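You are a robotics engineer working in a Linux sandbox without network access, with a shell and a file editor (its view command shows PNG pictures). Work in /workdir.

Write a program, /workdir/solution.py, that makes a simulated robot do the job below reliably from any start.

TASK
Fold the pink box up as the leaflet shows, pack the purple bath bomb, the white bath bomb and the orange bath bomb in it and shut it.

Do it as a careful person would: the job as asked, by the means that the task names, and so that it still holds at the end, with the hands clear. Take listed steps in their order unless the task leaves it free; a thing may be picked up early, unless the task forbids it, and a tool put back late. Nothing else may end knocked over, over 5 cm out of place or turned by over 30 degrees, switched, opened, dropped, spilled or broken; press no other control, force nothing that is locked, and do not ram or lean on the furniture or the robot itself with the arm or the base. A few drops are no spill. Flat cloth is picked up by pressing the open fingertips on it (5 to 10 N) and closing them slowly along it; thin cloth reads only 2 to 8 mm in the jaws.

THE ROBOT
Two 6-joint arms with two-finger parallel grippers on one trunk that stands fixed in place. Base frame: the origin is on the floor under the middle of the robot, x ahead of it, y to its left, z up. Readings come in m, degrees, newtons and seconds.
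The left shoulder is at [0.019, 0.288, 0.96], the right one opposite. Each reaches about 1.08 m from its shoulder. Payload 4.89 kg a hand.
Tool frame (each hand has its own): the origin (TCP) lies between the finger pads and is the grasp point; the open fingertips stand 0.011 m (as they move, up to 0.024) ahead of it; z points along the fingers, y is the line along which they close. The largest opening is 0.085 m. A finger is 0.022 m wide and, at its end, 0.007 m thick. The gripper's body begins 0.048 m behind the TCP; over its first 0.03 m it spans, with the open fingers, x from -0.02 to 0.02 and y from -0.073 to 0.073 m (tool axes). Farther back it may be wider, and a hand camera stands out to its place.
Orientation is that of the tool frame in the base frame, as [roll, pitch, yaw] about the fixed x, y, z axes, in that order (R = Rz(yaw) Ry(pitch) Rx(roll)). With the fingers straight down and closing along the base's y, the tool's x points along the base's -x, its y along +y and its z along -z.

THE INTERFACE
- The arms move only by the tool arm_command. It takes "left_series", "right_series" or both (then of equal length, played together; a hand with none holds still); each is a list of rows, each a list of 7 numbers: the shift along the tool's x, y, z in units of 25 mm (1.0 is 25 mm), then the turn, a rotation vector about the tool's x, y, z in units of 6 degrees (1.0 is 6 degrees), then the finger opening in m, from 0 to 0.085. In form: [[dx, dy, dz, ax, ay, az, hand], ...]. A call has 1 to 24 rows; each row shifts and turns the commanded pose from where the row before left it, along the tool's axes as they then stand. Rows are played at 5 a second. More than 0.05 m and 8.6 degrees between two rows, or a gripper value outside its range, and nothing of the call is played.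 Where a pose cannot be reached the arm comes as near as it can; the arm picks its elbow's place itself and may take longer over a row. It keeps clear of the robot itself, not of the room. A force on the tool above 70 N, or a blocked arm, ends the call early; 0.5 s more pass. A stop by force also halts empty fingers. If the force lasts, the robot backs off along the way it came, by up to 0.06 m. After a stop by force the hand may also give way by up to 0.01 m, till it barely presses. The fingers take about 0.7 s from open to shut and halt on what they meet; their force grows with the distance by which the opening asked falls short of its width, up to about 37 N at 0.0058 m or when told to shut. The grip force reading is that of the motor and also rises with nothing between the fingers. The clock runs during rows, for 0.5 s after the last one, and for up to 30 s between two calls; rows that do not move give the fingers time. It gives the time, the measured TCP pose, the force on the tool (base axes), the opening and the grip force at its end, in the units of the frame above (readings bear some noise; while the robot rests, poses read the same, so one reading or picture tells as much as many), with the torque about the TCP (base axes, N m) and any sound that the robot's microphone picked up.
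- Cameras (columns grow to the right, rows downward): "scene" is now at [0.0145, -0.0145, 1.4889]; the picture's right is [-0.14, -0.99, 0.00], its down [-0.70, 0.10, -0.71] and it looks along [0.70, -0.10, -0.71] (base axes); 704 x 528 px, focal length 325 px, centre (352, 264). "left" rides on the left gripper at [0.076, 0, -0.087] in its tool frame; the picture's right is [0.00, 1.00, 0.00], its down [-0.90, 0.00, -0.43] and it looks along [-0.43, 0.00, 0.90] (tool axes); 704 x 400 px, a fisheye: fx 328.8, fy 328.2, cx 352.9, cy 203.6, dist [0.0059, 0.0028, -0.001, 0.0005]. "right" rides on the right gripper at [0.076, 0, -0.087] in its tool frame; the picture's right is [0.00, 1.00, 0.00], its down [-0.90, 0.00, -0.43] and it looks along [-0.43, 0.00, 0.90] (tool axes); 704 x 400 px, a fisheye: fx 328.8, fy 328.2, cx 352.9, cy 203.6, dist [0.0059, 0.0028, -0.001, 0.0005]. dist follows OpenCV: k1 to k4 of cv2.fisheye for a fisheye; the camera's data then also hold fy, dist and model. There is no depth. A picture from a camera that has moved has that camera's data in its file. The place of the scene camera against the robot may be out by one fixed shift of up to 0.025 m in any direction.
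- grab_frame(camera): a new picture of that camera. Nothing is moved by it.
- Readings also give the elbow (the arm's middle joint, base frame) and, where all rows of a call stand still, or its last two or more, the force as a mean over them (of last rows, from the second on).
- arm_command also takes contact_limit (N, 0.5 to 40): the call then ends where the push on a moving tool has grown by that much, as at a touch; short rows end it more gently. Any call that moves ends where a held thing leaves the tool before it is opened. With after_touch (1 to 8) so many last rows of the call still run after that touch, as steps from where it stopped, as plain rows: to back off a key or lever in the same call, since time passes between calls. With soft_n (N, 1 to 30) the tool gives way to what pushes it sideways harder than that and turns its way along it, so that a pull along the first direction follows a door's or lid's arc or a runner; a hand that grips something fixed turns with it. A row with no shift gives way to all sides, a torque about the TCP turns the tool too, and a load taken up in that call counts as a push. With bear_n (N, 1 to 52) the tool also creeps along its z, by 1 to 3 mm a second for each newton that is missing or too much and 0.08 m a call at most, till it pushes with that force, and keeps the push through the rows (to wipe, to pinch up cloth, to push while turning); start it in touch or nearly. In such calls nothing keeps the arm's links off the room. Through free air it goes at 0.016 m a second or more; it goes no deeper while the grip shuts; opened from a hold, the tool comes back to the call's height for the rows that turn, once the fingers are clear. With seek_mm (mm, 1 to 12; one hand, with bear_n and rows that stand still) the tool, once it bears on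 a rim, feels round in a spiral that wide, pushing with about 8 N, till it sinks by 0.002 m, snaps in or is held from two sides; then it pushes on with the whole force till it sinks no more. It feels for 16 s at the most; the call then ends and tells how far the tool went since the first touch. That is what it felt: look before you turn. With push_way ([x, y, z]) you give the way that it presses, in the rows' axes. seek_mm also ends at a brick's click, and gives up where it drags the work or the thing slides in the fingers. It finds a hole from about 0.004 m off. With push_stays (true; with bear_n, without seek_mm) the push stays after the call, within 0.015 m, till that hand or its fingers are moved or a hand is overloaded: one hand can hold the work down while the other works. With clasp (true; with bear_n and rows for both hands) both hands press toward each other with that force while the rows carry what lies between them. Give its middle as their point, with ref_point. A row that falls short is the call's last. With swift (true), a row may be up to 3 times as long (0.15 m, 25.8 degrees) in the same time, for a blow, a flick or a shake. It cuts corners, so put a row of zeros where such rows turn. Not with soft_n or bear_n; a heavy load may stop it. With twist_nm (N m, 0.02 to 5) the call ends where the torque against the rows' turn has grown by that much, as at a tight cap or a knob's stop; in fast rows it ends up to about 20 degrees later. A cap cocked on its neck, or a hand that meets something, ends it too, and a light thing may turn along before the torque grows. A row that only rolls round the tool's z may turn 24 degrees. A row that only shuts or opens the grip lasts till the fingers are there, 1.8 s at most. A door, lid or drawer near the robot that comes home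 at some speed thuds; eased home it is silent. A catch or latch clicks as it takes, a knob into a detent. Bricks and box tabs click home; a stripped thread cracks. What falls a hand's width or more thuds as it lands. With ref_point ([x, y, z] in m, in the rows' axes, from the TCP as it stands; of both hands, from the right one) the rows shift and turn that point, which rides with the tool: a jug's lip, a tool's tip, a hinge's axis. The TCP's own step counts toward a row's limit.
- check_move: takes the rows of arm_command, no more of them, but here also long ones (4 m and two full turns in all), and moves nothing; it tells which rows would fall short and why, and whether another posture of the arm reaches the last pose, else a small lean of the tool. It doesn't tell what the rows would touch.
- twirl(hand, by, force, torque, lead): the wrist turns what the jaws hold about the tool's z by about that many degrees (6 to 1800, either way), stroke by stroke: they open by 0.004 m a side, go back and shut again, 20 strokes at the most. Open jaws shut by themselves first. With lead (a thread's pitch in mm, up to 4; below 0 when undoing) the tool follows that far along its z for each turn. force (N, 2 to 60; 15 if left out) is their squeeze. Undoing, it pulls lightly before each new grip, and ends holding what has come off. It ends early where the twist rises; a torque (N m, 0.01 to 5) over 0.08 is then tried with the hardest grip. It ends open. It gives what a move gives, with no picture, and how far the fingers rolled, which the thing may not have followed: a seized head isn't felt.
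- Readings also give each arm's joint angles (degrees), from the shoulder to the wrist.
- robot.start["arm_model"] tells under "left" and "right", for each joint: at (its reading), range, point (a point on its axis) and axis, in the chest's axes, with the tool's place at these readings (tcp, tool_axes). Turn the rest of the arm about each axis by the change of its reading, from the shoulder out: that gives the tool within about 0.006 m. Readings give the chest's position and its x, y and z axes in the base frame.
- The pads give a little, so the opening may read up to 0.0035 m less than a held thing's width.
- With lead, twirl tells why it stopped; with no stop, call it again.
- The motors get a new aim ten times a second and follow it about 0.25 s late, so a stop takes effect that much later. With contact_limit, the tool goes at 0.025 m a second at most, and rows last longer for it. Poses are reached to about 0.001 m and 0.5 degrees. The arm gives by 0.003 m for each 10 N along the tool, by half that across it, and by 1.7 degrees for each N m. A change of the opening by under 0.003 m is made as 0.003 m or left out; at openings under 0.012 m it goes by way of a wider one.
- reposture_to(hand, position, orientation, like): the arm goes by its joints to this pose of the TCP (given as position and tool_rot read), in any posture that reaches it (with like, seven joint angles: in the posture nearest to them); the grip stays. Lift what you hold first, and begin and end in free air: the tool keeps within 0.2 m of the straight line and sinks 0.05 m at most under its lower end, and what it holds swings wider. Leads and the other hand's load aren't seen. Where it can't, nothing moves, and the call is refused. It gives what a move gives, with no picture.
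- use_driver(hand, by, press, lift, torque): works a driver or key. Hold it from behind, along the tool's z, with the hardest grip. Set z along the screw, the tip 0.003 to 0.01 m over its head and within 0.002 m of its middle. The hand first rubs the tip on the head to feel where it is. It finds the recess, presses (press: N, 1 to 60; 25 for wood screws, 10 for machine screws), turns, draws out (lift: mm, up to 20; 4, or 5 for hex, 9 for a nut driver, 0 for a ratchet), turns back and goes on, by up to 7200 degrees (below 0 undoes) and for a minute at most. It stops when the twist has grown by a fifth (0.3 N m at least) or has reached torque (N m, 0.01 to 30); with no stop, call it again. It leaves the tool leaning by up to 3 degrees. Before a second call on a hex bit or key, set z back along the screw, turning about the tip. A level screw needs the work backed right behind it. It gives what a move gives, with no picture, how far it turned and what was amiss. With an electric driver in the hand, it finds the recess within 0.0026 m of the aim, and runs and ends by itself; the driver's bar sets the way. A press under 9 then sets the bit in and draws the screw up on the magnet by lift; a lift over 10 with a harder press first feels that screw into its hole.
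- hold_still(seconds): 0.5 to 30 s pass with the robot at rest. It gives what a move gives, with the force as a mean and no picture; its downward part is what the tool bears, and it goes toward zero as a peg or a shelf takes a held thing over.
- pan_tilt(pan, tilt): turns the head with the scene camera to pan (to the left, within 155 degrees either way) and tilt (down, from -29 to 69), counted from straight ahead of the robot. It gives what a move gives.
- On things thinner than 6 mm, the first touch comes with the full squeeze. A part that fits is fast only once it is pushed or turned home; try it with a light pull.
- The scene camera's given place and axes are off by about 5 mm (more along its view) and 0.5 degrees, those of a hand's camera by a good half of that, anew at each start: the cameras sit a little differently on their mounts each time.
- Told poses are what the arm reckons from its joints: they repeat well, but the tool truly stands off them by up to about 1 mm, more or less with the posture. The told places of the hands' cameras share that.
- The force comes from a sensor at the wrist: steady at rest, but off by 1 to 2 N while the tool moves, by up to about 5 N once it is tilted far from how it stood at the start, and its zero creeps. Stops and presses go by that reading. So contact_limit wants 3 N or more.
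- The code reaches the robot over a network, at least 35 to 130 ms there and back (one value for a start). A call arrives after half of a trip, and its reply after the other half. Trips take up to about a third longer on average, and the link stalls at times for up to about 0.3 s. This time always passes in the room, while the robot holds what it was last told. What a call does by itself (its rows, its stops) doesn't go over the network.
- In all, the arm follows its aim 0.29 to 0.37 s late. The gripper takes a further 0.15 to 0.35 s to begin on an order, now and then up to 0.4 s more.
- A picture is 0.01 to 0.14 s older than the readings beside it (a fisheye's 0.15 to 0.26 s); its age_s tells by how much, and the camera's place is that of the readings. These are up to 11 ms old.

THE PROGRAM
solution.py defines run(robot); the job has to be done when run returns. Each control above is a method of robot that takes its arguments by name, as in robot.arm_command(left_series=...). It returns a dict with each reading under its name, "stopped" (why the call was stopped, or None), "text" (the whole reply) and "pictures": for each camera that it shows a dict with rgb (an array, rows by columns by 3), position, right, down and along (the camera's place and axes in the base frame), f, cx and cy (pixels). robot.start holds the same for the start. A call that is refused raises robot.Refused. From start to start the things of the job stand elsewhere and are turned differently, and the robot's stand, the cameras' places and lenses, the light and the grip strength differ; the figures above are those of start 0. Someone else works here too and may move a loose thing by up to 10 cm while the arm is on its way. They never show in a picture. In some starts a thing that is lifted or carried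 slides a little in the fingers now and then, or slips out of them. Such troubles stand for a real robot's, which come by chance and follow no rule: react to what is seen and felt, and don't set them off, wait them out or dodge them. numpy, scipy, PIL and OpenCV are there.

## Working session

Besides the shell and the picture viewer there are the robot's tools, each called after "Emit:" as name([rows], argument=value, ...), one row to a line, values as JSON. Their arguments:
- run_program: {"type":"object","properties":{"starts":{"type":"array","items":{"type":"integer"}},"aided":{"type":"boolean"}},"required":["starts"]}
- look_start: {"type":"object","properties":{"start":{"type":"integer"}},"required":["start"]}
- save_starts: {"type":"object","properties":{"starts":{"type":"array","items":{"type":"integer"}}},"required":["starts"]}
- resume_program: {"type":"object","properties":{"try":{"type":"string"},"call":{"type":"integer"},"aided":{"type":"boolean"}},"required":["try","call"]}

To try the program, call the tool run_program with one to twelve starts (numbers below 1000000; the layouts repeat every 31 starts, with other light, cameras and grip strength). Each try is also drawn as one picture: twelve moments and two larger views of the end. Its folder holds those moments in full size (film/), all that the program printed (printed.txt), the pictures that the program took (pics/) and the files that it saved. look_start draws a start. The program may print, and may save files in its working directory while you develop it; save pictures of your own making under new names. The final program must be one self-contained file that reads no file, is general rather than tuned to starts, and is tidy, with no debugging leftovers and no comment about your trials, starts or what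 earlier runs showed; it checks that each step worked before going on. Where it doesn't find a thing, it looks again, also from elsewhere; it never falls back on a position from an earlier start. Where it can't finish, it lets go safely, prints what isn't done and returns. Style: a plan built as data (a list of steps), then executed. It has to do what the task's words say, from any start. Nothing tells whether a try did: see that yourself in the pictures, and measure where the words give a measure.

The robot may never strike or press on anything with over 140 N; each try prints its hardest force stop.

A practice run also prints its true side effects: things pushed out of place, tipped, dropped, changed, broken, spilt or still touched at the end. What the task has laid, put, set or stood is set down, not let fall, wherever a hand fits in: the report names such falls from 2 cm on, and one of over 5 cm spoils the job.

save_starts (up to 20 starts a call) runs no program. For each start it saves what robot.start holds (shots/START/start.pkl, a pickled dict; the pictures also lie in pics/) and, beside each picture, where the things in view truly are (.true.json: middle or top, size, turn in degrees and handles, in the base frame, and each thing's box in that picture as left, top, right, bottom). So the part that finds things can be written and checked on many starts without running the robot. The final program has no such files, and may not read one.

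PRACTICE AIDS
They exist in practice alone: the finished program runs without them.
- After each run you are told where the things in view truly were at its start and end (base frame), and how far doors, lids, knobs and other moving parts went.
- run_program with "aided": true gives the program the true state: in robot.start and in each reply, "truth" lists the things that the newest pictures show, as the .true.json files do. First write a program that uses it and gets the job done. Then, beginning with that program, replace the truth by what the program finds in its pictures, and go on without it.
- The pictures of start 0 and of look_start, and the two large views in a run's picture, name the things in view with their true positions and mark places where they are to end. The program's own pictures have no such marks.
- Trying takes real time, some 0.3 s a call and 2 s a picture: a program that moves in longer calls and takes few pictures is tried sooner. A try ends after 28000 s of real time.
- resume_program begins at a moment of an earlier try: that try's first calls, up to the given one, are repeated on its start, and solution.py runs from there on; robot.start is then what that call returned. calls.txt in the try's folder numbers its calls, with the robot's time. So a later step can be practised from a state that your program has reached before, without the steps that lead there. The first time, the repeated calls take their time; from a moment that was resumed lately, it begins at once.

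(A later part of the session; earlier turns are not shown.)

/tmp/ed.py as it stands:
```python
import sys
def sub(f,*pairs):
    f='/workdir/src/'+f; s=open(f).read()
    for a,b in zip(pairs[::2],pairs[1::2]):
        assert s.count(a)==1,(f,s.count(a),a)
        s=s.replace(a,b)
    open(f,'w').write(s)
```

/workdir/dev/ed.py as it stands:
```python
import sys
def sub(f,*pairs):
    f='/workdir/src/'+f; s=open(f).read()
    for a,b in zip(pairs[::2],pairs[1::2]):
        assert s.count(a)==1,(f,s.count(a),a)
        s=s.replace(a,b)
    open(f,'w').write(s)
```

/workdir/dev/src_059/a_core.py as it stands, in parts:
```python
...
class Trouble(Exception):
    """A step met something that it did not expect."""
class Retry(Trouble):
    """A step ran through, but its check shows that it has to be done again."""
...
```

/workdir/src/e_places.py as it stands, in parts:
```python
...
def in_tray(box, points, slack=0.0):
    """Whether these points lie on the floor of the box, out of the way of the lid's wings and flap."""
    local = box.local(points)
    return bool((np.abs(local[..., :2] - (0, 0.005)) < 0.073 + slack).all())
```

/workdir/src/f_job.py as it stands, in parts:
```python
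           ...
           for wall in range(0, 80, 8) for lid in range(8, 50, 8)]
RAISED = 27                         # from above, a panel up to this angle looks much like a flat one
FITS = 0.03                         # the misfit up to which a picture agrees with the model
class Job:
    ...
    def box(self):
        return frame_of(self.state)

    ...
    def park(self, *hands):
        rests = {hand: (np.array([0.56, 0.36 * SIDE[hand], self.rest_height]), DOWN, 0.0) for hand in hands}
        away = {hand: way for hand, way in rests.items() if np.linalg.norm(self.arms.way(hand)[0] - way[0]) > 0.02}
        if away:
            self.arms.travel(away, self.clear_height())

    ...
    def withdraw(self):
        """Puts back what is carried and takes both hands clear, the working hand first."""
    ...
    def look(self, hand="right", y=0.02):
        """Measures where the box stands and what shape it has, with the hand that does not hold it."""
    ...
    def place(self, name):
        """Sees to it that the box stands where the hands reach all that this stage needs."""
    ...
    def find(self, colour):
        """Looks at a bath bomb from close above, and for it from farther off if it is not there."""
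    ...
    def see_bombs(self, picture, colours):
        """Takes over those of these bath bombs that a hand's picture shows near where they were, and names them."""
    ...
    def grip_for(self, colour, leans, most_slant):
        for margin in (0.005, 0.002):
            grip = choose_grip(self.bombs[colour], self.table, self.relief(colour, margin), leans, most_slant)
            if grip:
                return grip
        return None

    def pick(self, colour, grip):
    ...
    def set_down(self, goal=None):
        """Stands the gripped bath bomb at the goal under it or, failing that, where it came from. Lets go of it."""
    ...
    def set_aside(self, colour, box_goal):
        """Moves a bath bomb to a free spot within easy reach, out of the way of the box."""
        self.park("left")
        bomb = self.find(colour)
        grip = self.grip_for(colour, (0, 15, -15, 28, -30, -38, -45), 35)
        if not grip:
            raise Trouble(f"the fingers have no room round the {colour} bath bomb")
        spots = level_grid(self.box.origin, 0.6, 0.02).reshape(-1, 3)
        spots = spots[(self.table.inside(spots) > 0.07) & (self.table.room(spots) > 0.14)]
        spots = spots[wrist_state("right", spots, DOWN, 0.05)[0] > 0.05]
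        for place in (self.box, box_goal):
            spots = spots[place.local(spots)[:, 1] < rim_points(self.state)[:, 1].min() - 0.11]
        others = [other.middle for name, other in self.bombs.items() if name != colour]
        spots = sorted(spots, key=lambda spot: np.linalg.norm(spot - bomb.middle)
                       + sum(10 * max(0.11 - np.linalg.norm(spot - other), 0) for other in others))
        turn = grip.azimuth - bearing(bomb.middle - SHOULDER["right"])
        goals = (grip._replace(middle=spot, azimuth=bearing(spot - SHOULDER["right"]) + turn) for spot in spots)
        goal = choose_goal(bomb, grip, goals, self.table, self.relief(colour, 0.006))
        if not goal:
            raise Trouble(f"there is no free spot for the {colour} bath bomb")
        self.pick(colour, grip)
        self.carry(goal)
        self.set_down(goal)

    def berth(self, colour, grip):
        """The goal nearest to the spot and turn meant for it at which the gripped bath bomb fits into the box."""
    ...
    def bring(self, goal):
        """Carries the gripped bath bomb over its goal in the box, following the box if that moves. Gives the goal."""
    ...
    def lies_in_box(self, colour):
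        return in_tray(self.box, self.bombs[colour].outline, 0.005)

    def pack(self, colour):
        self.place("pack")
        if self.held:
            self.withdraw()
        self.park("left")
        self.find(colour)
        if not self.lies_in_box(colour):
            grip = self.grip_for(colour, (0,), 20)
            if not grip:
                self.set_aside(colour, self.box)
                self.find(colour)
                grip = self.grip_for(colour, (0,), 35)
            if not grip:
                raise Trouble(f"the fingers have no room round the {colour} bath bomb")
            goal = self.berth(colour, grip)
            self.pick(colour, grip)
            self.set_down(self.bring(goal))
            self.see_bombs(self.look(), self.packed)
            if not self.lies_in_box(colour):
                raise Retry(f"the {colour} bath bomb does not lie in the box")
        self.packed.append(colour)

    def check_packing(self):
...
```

Emit:
resume_program(try="063_start31", call=179, aided=true)

```text
start 31: the program ran to its end; ended at 764 s after 140 calls; force stops 0; side effects: none; picture: runs/065_start31/film.png
truly, at the start (base frame, m): pink box middle [0.73, 0.008, 0.741], turned -15.0 degrees; purple bath bomb middle [0.673, -0.277, 0.75], turned 125.0 degrees; pink box inside top [0.73, 0.01, 0.743], turned -15.0 degrees; white bath bomb middle [0.818, -0.364, 0.751], turned 29.0 degrees; orange bath bomb middle [0.861, -0.237, 0.75], turned 94.0 degrees; pink box left side middle [0.626, 0.036, 0.741], turned to -0.0 degrees (shut 90.0, open 0.0); pink box left back ear middle [0.655, 0.144, 0.741], turned to 0.0 degrees (shut 90.0, open 0.0); pink box back wall middle [0.759, 0.116, 0.741], turned to -0.0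 degrees (shut 90.0, open 0.0); pink box left front ear middle [0.597, -0.073, 0.741], turned to -0.0 degrees (shut 90.0, open 0.0); pink box left lid wing middle [0.694, 0.248, 0.741], turned to 0.0 degrees (shut 90.0, open 0.0); pink box front wall middle [0.701, -0.101, 0.741], turned to -0.0 degrees (shut 90.0, open 0.0); pink box lid middle [0.787, 0.22, 0.741], turned to 0.0 degrees (shut 90.0, open 0.0); pink box wall top middle [0.693, -0.128, 0.741], turned to -0.0 degrees (shut 90.0, open 0.0); pink box right side middle [0.833, -0.02, 0.741], turned to -0.0 degrees (shut 90.0, open 0.0); pink box right back ear middle [0.862, 0.088, 0.741], turned to 0.0 degrees (shut 90.0, open 0.0); pink box inner wall middle [0.686, -0.156, 0.741], turned to -0.0 degrees (shut 90.0, open 0.0)
truly, at the end (base frame, m): pink box inside top [0.718, 0.035, 0.743], turned -1.0 degrees; pink box left back ear middle [0.666, 0.117, 0.767], turned to 89.9 degrees (shut 90.0, open 0.0)
truly, parts that move: pink box left side turns from 90 (shut) to 0 (open) degrees: -0 at the start, -0 to 148.1 on the way, 89.5 at the end; pink box left back ear turns from 90 (shut) to 0 (open) degrees: 0 at the start, -33.6 to 152 on the way, 89.9 at the end; pink box back wall turns from 90 (shut) to 0 (open) degrees: -0 at the start, -0.2 to 90.5 on the way, 90.4 at the end; pink box left front ear turns from 90 (shut) to 0 (open) degrees: -0 at the start, -33.7 to 156.3 on the way, 89.6 at the end; pink box left lid wing turns from 90 (shut) to 0 (open) degrees: 0 at the start, 0 to 101.9 on the way, 87.9 at the end; pink box front wall turns from 90 (shut) to 0 (open) degrees: -0 at the start, -0.8 to 90.5 on the way, 89.5 at the end; pink box lid turns from 90 (shut) to 0 (open) degrees: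 0 at the start, -0.4 to 92.1 on the way, 92.1 at the end; pink box wall top turns from 90 (shut) to 0 (open) degrees: -0 at the start, -0.3 to 81.8 on the way, 80.9 at the end
The box is folded, packed and shut.
```

```bash
cd /workdir && ./lg 065_start31 179 290 | grep -v -E "travel<|set_down<|pick<" | cut -c1-150; ls runs/065_start31/pics | tail -30
```

```text
#### /workdir/runs/065_start31
== 12 pack the purple bath bomb (call 179, real 631s)
  182 469s view<find r[3.2 -283.0 111.7] F[-0.3 0.3 0.2] g0 nfe:90 ffe:90 FW:90
 * bombs p[-21 -292]e[3 3] w[124 -374]e[-2 -2] o[158 -243]e[-3 -0]
 * pick purple az10 lean0 w53
 * carry to [30.0 -88.0 2.8] az0
  187 477s carry<_dropping r[14.9 -148.0 42.3] F[0.4 0.3 -0.8] g53
  188 479s carry<_dropping r[28.8 -88.3 72.2] F[0.6 0.3 -0.4] g53
  189 481s _dropping<pack r[28.9 -88.2 76.4] F[0.6 0.4 -0.2] g70
  190 483s _dropping<pack r[29.0 -88.2 68.5] F[0.7 0.3 -0.1] g0
 * carry to [45.0 -9.0 2.8] az0
  191 485s carry<bring r[44.0 -8.9 67.8] F[0.1 0.4 -0.1] g0
!! Trouble the purple bath bomb slipped out
 * recover
 * bombs p[31 -233]e[4 -2]tilt180 w[122 -374]e[-4 -1] o[157 -244]e[-4 -1]
  195 494s view<look l[11.4 50.8 181.5] F[-0.2 0.6 -0.2] g0
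 * see left ok mis0.000 @(0.716,0.015,0.7403,-3.9) err[-0.2 -0.9 0.3]-0.14 ns:89 fs:90 nw:45 fw:91/92 flap:100 nbe:88 nfe:89 fbe:86 ffe:89 FW:91/90 wt
 * bombs p[32 -233]e[4 -3]tilt180 w[123 -372]e[-4 -1] o[158 -241]e[-3 1]
== 12 pack the purple bath bomb (call 196, real 678s)
  198 500s view<find r[54.5 -224.0 112.4] F[0.4 0.6 0.3] g0
 * bombs p[33 -231]e[5 -1]tilt180 w[125 -371]e[-2 -0] o[158 -241]e[-3 1]
 * pick purple az0 lean0 w55
 * carry to [45.0 -9.0 2.8] az0
  203 508s carry<bring r[39.8 -149.4 41.3] F[0.3 0.3 -1.1] g53
  204 511s carry<bring r[44.7 -8.5 71.4] F[0.6 0.0 -0.8] g53
 * see right ok mis0.000 @(0.717,0.016,0.7403,-3.9) err[-0.0 0.6 0.3]-0.08 ns:89 fs:89 nw:45 fw:91/92 flap:100 nbe:88 nfe:89 fbe:86 ffe:89 FW:89 wt:82
 * carry to [45.0 -9.0 2.8] az0
  206 512s carry<bring r[44.7 -8.4 69.5] F[-0.1 -0.4 0.0] g53
  207 516s touch_down<set_down l[-179.0 333.4 366.7] F[0.1 -0.3 0.0] g0 r[45.4 -8.5 7.0] F[0.9 0.4 0.5] g53  TOUCH2r
  210 522s view<look r[10.3 19.2 181.3] F[0.8 0.7 0.3] g0
 * see right ok mis0.000 @(0.716,0.016,0.7403,-3.9) err[-0.3 0.1 0.3]-0.11 ns:90 fs:89 nw:46 fw:91/92 flap:100 nbe:88 nfe:89 fbe:86 ffe:89 FW:89 wt:82
 * bombs p[42 -4]e[6 -3]tilt180 w[125 -372]e[-2 -0] o[158 -242]e[-3 0]
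== 13 pack the white bath bomb (call 211, real 716s)
  212 526s view<find r[149.7 -368.3 114.0] F[0.1 0.5 -0.1] g0
 * bombs p[42 -4]e[6 -3]tilt180 w[126 -372]e[-1 0] o[161 -245]e[-1 -2]
 * pick white az20 lean0 w49
 * carry to [-0.0 -120.0 2.8] az90
  217 535s carry<_dropping r[13.5 -148.2 41.6] F[0.2 -0.3 -0.5] g48
  218 536s carry<_dropping r[-0.0 -120.7 71.5] F[1.5 0.1 -0.3] g48
  219 538s _dropping<pack r[-0.1 -120.6 76.6] F[1.2 -0.0 0.3] g70
  220 541s _dropping<pack r[-0.1 -120.6 68.6] F[1.5 0.0 0.1] g0
 * carry to [0.0 51.0 2.8] az90
  221 543s carry<bring r[-0.8 50.2 68.8] F[0.3 -0.3 0.5] g0
!! Trouble the white bath bomb slipped out
 * recover
 * bombs p[42 -4]e[6 -3]tilt180 w[-2 -121]e[-2 -2] o[157 -243]e[-4 -0]
  225 551s view<look l[10.8 49.8 181.0] F[0.0 -0.3 -0.2] g0
 * see left ok mis0.000 @(0.717,0.015,0.7403,-3.9) err[-0.0 -0.6 0.3]-0.14 ns:89 fs:89 nw:45 fw:91/92 flap:100 nbe:89 nfe:89 fbe:86 ffe:89 FW:90 wt:82
 * bombs p[42 -4]e[7 -3]tilt180 w[-1 -119]e[-1 -1] o[158 -241]e[-3 0]
== 13 pack the white bath bomb (call 226, real 756s)
 * drag to [0.7166 0.035  0.7403] -0.5
  229 560s lower<drag r[-80.9 -30.3 36.6] F[-1.1 1.5 -0.9] g28
  230 562s drag<place r[-81.7 -29.8 35.8] F[-0.8 1.3 -0.5] g3
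  231 564s drag<place r[-81.0 -15.1 35.9] F[-1.3 0.7 -0.1] g3 box[-0.7 19.5]3.3
  232 567s drag<place r[-81.7 -30.6 90.0] F[-1.0 2.1 -1.8] g28
  234 573s view<look l[11.1 81.1 180.6] F[0.3 0.2 -0.2] g0
 * see left ok mis0.000 @(0.716,0.034,0.7403,-0.9) err[-0.4 -0.6 0.3]-0.34 ns:89 fs:90 nw:45 fw:91/92 flap:100 nbe:88 nfe:89 fbe:86 ffe:89 FW:90 wt:82
 * bombs p[42 -4]e[6 -3]tilt180 w[-8 -138]e[-2 -1] o[146 -268]e[-3 0]
  237 580s view<find r[12.7 -126.5 112.5] F[0.7 0.2 0.5] g0
 * bombs p[42 -4]e[6 -3]tilt180 w[-7 -138]e[-1 -1] o[146 -269]e[-3 0]
 * pick white az60 lean0 w49
 * carry to [0.0 51.0 2.8] az90
  242 589s carry<bring r[-1.6 51.1 71.5] F[0.4 0.6 -0.5] g49
 * see right ok mis0.000 @(0.716,0.035,0.7403,-0.9) err[-0.3 0.9 0.3]-0.44 ns:90 fs:90 nw:45 fw:91/92 flap:100 nbe:88 nfe:89 fbe:86 ffe:89 FW:90 wt:82
 * carry to [0.0 51.0 2.8] az90
  244 591s carry<bring r[-1.1 50.4 68.3] F[0.4 -0.2 0.1] g49
  245 594s touch_down<set_down l[-162.1 322.0 366.8] F[0.2 -0.2 -0.5] g0 r[-1.0 50.4 7.0] F[0.6 0.5 0.4] g49  TOUCH2r
  248 601s view<look r[11.0 20.6 181.0] F[0.3 0.6 -0.2] g0
 * see right ok mis0.000 @(0.717,0.035,0.7403,-0.8) err[-0.4 0.3 0.3]-0.34 ns:89 fs:89 nw:46 fw:91/92 flap:100 nbe:88 nfe:89 fbe:87 ffe:89 FW:89 wt:82
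 * bombs p[42 -4]e[6 -2]tilt180 w[-1 51]e[-1 -1] o[145 -269]e[-4 0]
 * bombs p[42 -3]e[6 -2]tilt180 w[-1 51]e[-1 -1] o[145 -269]e[-4 0]
== 14 pack the orange bath bomb (call 249, real 816s)
  250 605s view<find r[167.5 -264.4 112.3] F[0.4 0.6 0.1] g0
 * bombs p[42 -3]e[6 -2]tilt180 w[-1 51]e[-1 -1] o[147 -270]e[-1 0]
 * pick orange az90 lean0 w43
 * carry to [0.0 -5.0 2.8] az0
  255 616s carry<_dropping r[79.9 -149.3 41.9] F[0.9 0.1 -0.5] g43
  256 618s carry<_dropping r[-0.3 -4.6 70.5] F[0.7 0.3 -0.5] g43
  257 621s _dropping<pack r[-0.4 -4.7 76.6] F[0.6 -0.2 0.0] g71
  258 623s _dropping<pack r[-0.3 -4.7 68.5] F[0.7 0.0 -0.1] g0
 * carry to [-42.0 -15.0 2.8] az0
  259 624s carry<bring r[-41.4 -14.4 66.5] F[0.6 0.5 -0.2] g0
!! Trouble the orange bath bomb slipped out
 * recover
 * bombs p[42 -3]e[5 -1]tilt180 w[-1 51]e[0 -6] o[-3 10]e[11 2]tilt35
  263 632s view<look l[10.7 50.3 181.1] F[-0.1 -0.0 -0.2] g0
 * see left ok mis0.000 @(0.717,0.034,0.7403,-0.8) err[-0.3 -0.7 0.3]-0.34 ns:89 fs:90 nw:45 fw:91/92 flap:100 nbe:89/88 nfe:89 fbe:86 ffe:89 FW:90 wt
 * bombs p[42 -3]e[5 -2]tilt180 w[-1 51]e[0 -7] o[-11 6]e[3 -2]tilt35
== 14 pack the orange bath bomb (call 264, real 856s)
  266 639s view<find r[8.2 21.0 115.5] F[0.4 -0.1 0.2] g0
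 * bombs p[42 -3]e[5 -2]tilt180 w[-1 51]e[0 -7] o[-12 9]e[2 1]tilt35
 * pick orange az40 lean0 w48
 * carry to [-17.1 -200.3 0.0] az27
  271 648s carry<set_aside r[-17.5 -200.2 72.3] F[0.6 0.8 -0.8] g46
  272 652s touch_down<set_down l[-159.7 324.1 368.8] F[0.1 -0.3 -0.1] g0 r[-16.9 -199.7 4.3] F[0.5 -0.2 0.9] g46  TOUCH2r
  275 657s view<find r[8.6 -189.2 113.1] F[0.4 0.5 -0.1] g0
 * bombs p[42 -3]e[5 -3]tilt180 w[-1 51]e[0 -7] o[-11 -192]e[-2 -1]
 * pick orange az10 lean0 w43
 * carry to [-42.0 -15.0 2.8] az0
  280 664s carry<bring r[-18.2 -148.6 41.6] F[0.4 -0.5 -0.9] g43
  281 666s carry<bring r[-43.0 -14.5 72.3] F[-0.1 -0.3 -0.9] g43
 * see right ok mis0.000 @(0.718,0.035,0.7403,-0.8) err[0.7 0.4 0.3]-0.29 ns:89 fs:90 nw:46/47 fw:91 flap:99 nbe:89/88 nfe:89 fbe:86 ffe:89 FW:89 wt:8
 * carry to [-42.0 -15.0 2.8] az-0
  283 668s carry<bring r[-42.9 -14.9 70.3] F[0.5 0.5 -0.1] g43
  284 672s touch_down<set_down l[-160.4 323.1 368.8] F[0.2 -0.4 -0.1] g0 r[-42.5 -14.5 7.0] F[1.0 0.3 0.4] g43  TOUCH2r
  287 677s view<look r[10.3 19.4 181.0] F[0.5 0.1 -0.7] g0
 * see right ok mis0.000 @(0.717,0.035,0.7403,-0.8) err[-0.5 0.5 0.3]-0.31 ns:89 fs:89 nw:46 fw:91/92 flap:100 nbe:88 nfe:89 fbe:87 ffe:89 FW:89 wt:82
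 * bombs p[42 -3]e[5 -2]tilt180 w[-1 51]e[0 -6] o[-41 -14]e[-0 1]
 * bombs p[43 -4]e[6 -2]tilt180 w[-2 56]e[-1 -1] o[-41 -14]e[-0 1]
== 15 make sure that all three lie in the box (call 288, real 916s)
  289 680s view<look r[11.0 20.3 182.0] F[0.1 -0.2 -0.6] g0
 * see right ok mis0.000 @(0.717,0.035,0.7403,-0.8) err[-0.6 0.2 0.3]-0.36 ns:89 fs:89 nw:46 fw:91/92 flap:100 nbe:88 nfe:89 fbe:87/86 ffe:89 FW:89 wt
 * bombs p[43 -4]e[6 -2]tilt180 w[-2 56]e[-1 -1] o[-40 -14]e[-0 -0]
== 16 prise up the lid (call 290, real 921s)
277_left.json
277_left.png
281_right.json
281_right.png
286_right.json
286_right.png
292_right.json
292_right.png
294_right.json
294_right.png
306_scene.json
306_scene.png
308_left.json
308_left.png
311_right.json
311_right.png
320_right.json
320_right.png
327_right.json
327_right.png
333_right.json
333_right.png
335_right.json
335_right.png
341_left.json
341_left.png
350_left.json
350_left.png
365_left.json
365_left.png
```

```bash
cd /workdir && python3 - <<'E'
exec(open('/workdir/dev/ed.py').read())
sub('f_job.py',
'''        grip = self.grip_for(colour, (0, 15, -15, 28, -30, -38, -45), 35)
''','''        grip = self.grip_for(colour, LEANS, 35)
''',
'''RAISED = 27 ''','''LEANS = (0, 15, -15, 28, -30, -38, -45)   # of the tool, to grip a bath bomb that is hard to get at
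RAISED = 27 ''',
'''    def pack(self, colour):
        self.place("pack")
        if self.held:
            self.withdraw()
        self.park("left")
        self.find(colour)
        if not self.lies_in_box(colour):
            grip = self.grip_for(colour, (0,), 20)
            if not grip:
                self.set_aside(colour, self.box)
                self.find(colour)
                grip = self.grip_for(colour, (0,), 35)
            if not grip:
                raise Trouble(f"the fingers have no room round the {colour} bath bomb")
            goal = self.berth(colour, grip)
            self.pick(colour, grip)
            self.set_down(self.bring(goal))
            self.see_bombs(self.look(), self.packed)
            if not self.lies_in_box(colour):
                raise Retry(f"the {colour} bath bomb does not lie in the box")
        self.packed.append(colour)
''','''    def put_in(self, colour):
        """Takes a bath bomb from where it is and stands it on the floor of the box."""
        self.place("pack")
        if self.held:
            self.withdraw()
        self.park("left")
        self.find(colour)
        grip = self.grip_for(colour, (0,), 20)
        if not grip:
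            self.set_aside(colour, self.box)
            self.find(colour)
            grip = self.grip_for(colour, (0,), 35)
        if not grip:
            raise Trouble(f"the fingers have no room round the {colour} bath bomb")
        goal = self.berth(colour, grip)
        self.pick(colour, grip)
        self.set_down(self.bring(goal))

    def pack(self, colour):
        """Puts a bath bomb in, unless it has dropped into the box where the fingers cannot get at it."""
        if not self.lies_in_box(colour) or self.grip_for(colour, LEANS, 35):
            self.put_in(colour)
        self.see_bombs(self.look(), self.packed)
        if not self.lies_in_box(colour):
            raise Retry(f"the {colour} bath bomb does not lie in the box")
        self.packed.append(colour)
''',
'''        return in_tray(self.box, self.bombs[colour].outline, 0.005)
''','''        return colour in self.bombs and in_tray(self.box, self.bombs[colour].outline, 0.005)
''')
E
./build
```

```text
1922 lines 99026 bytes
```

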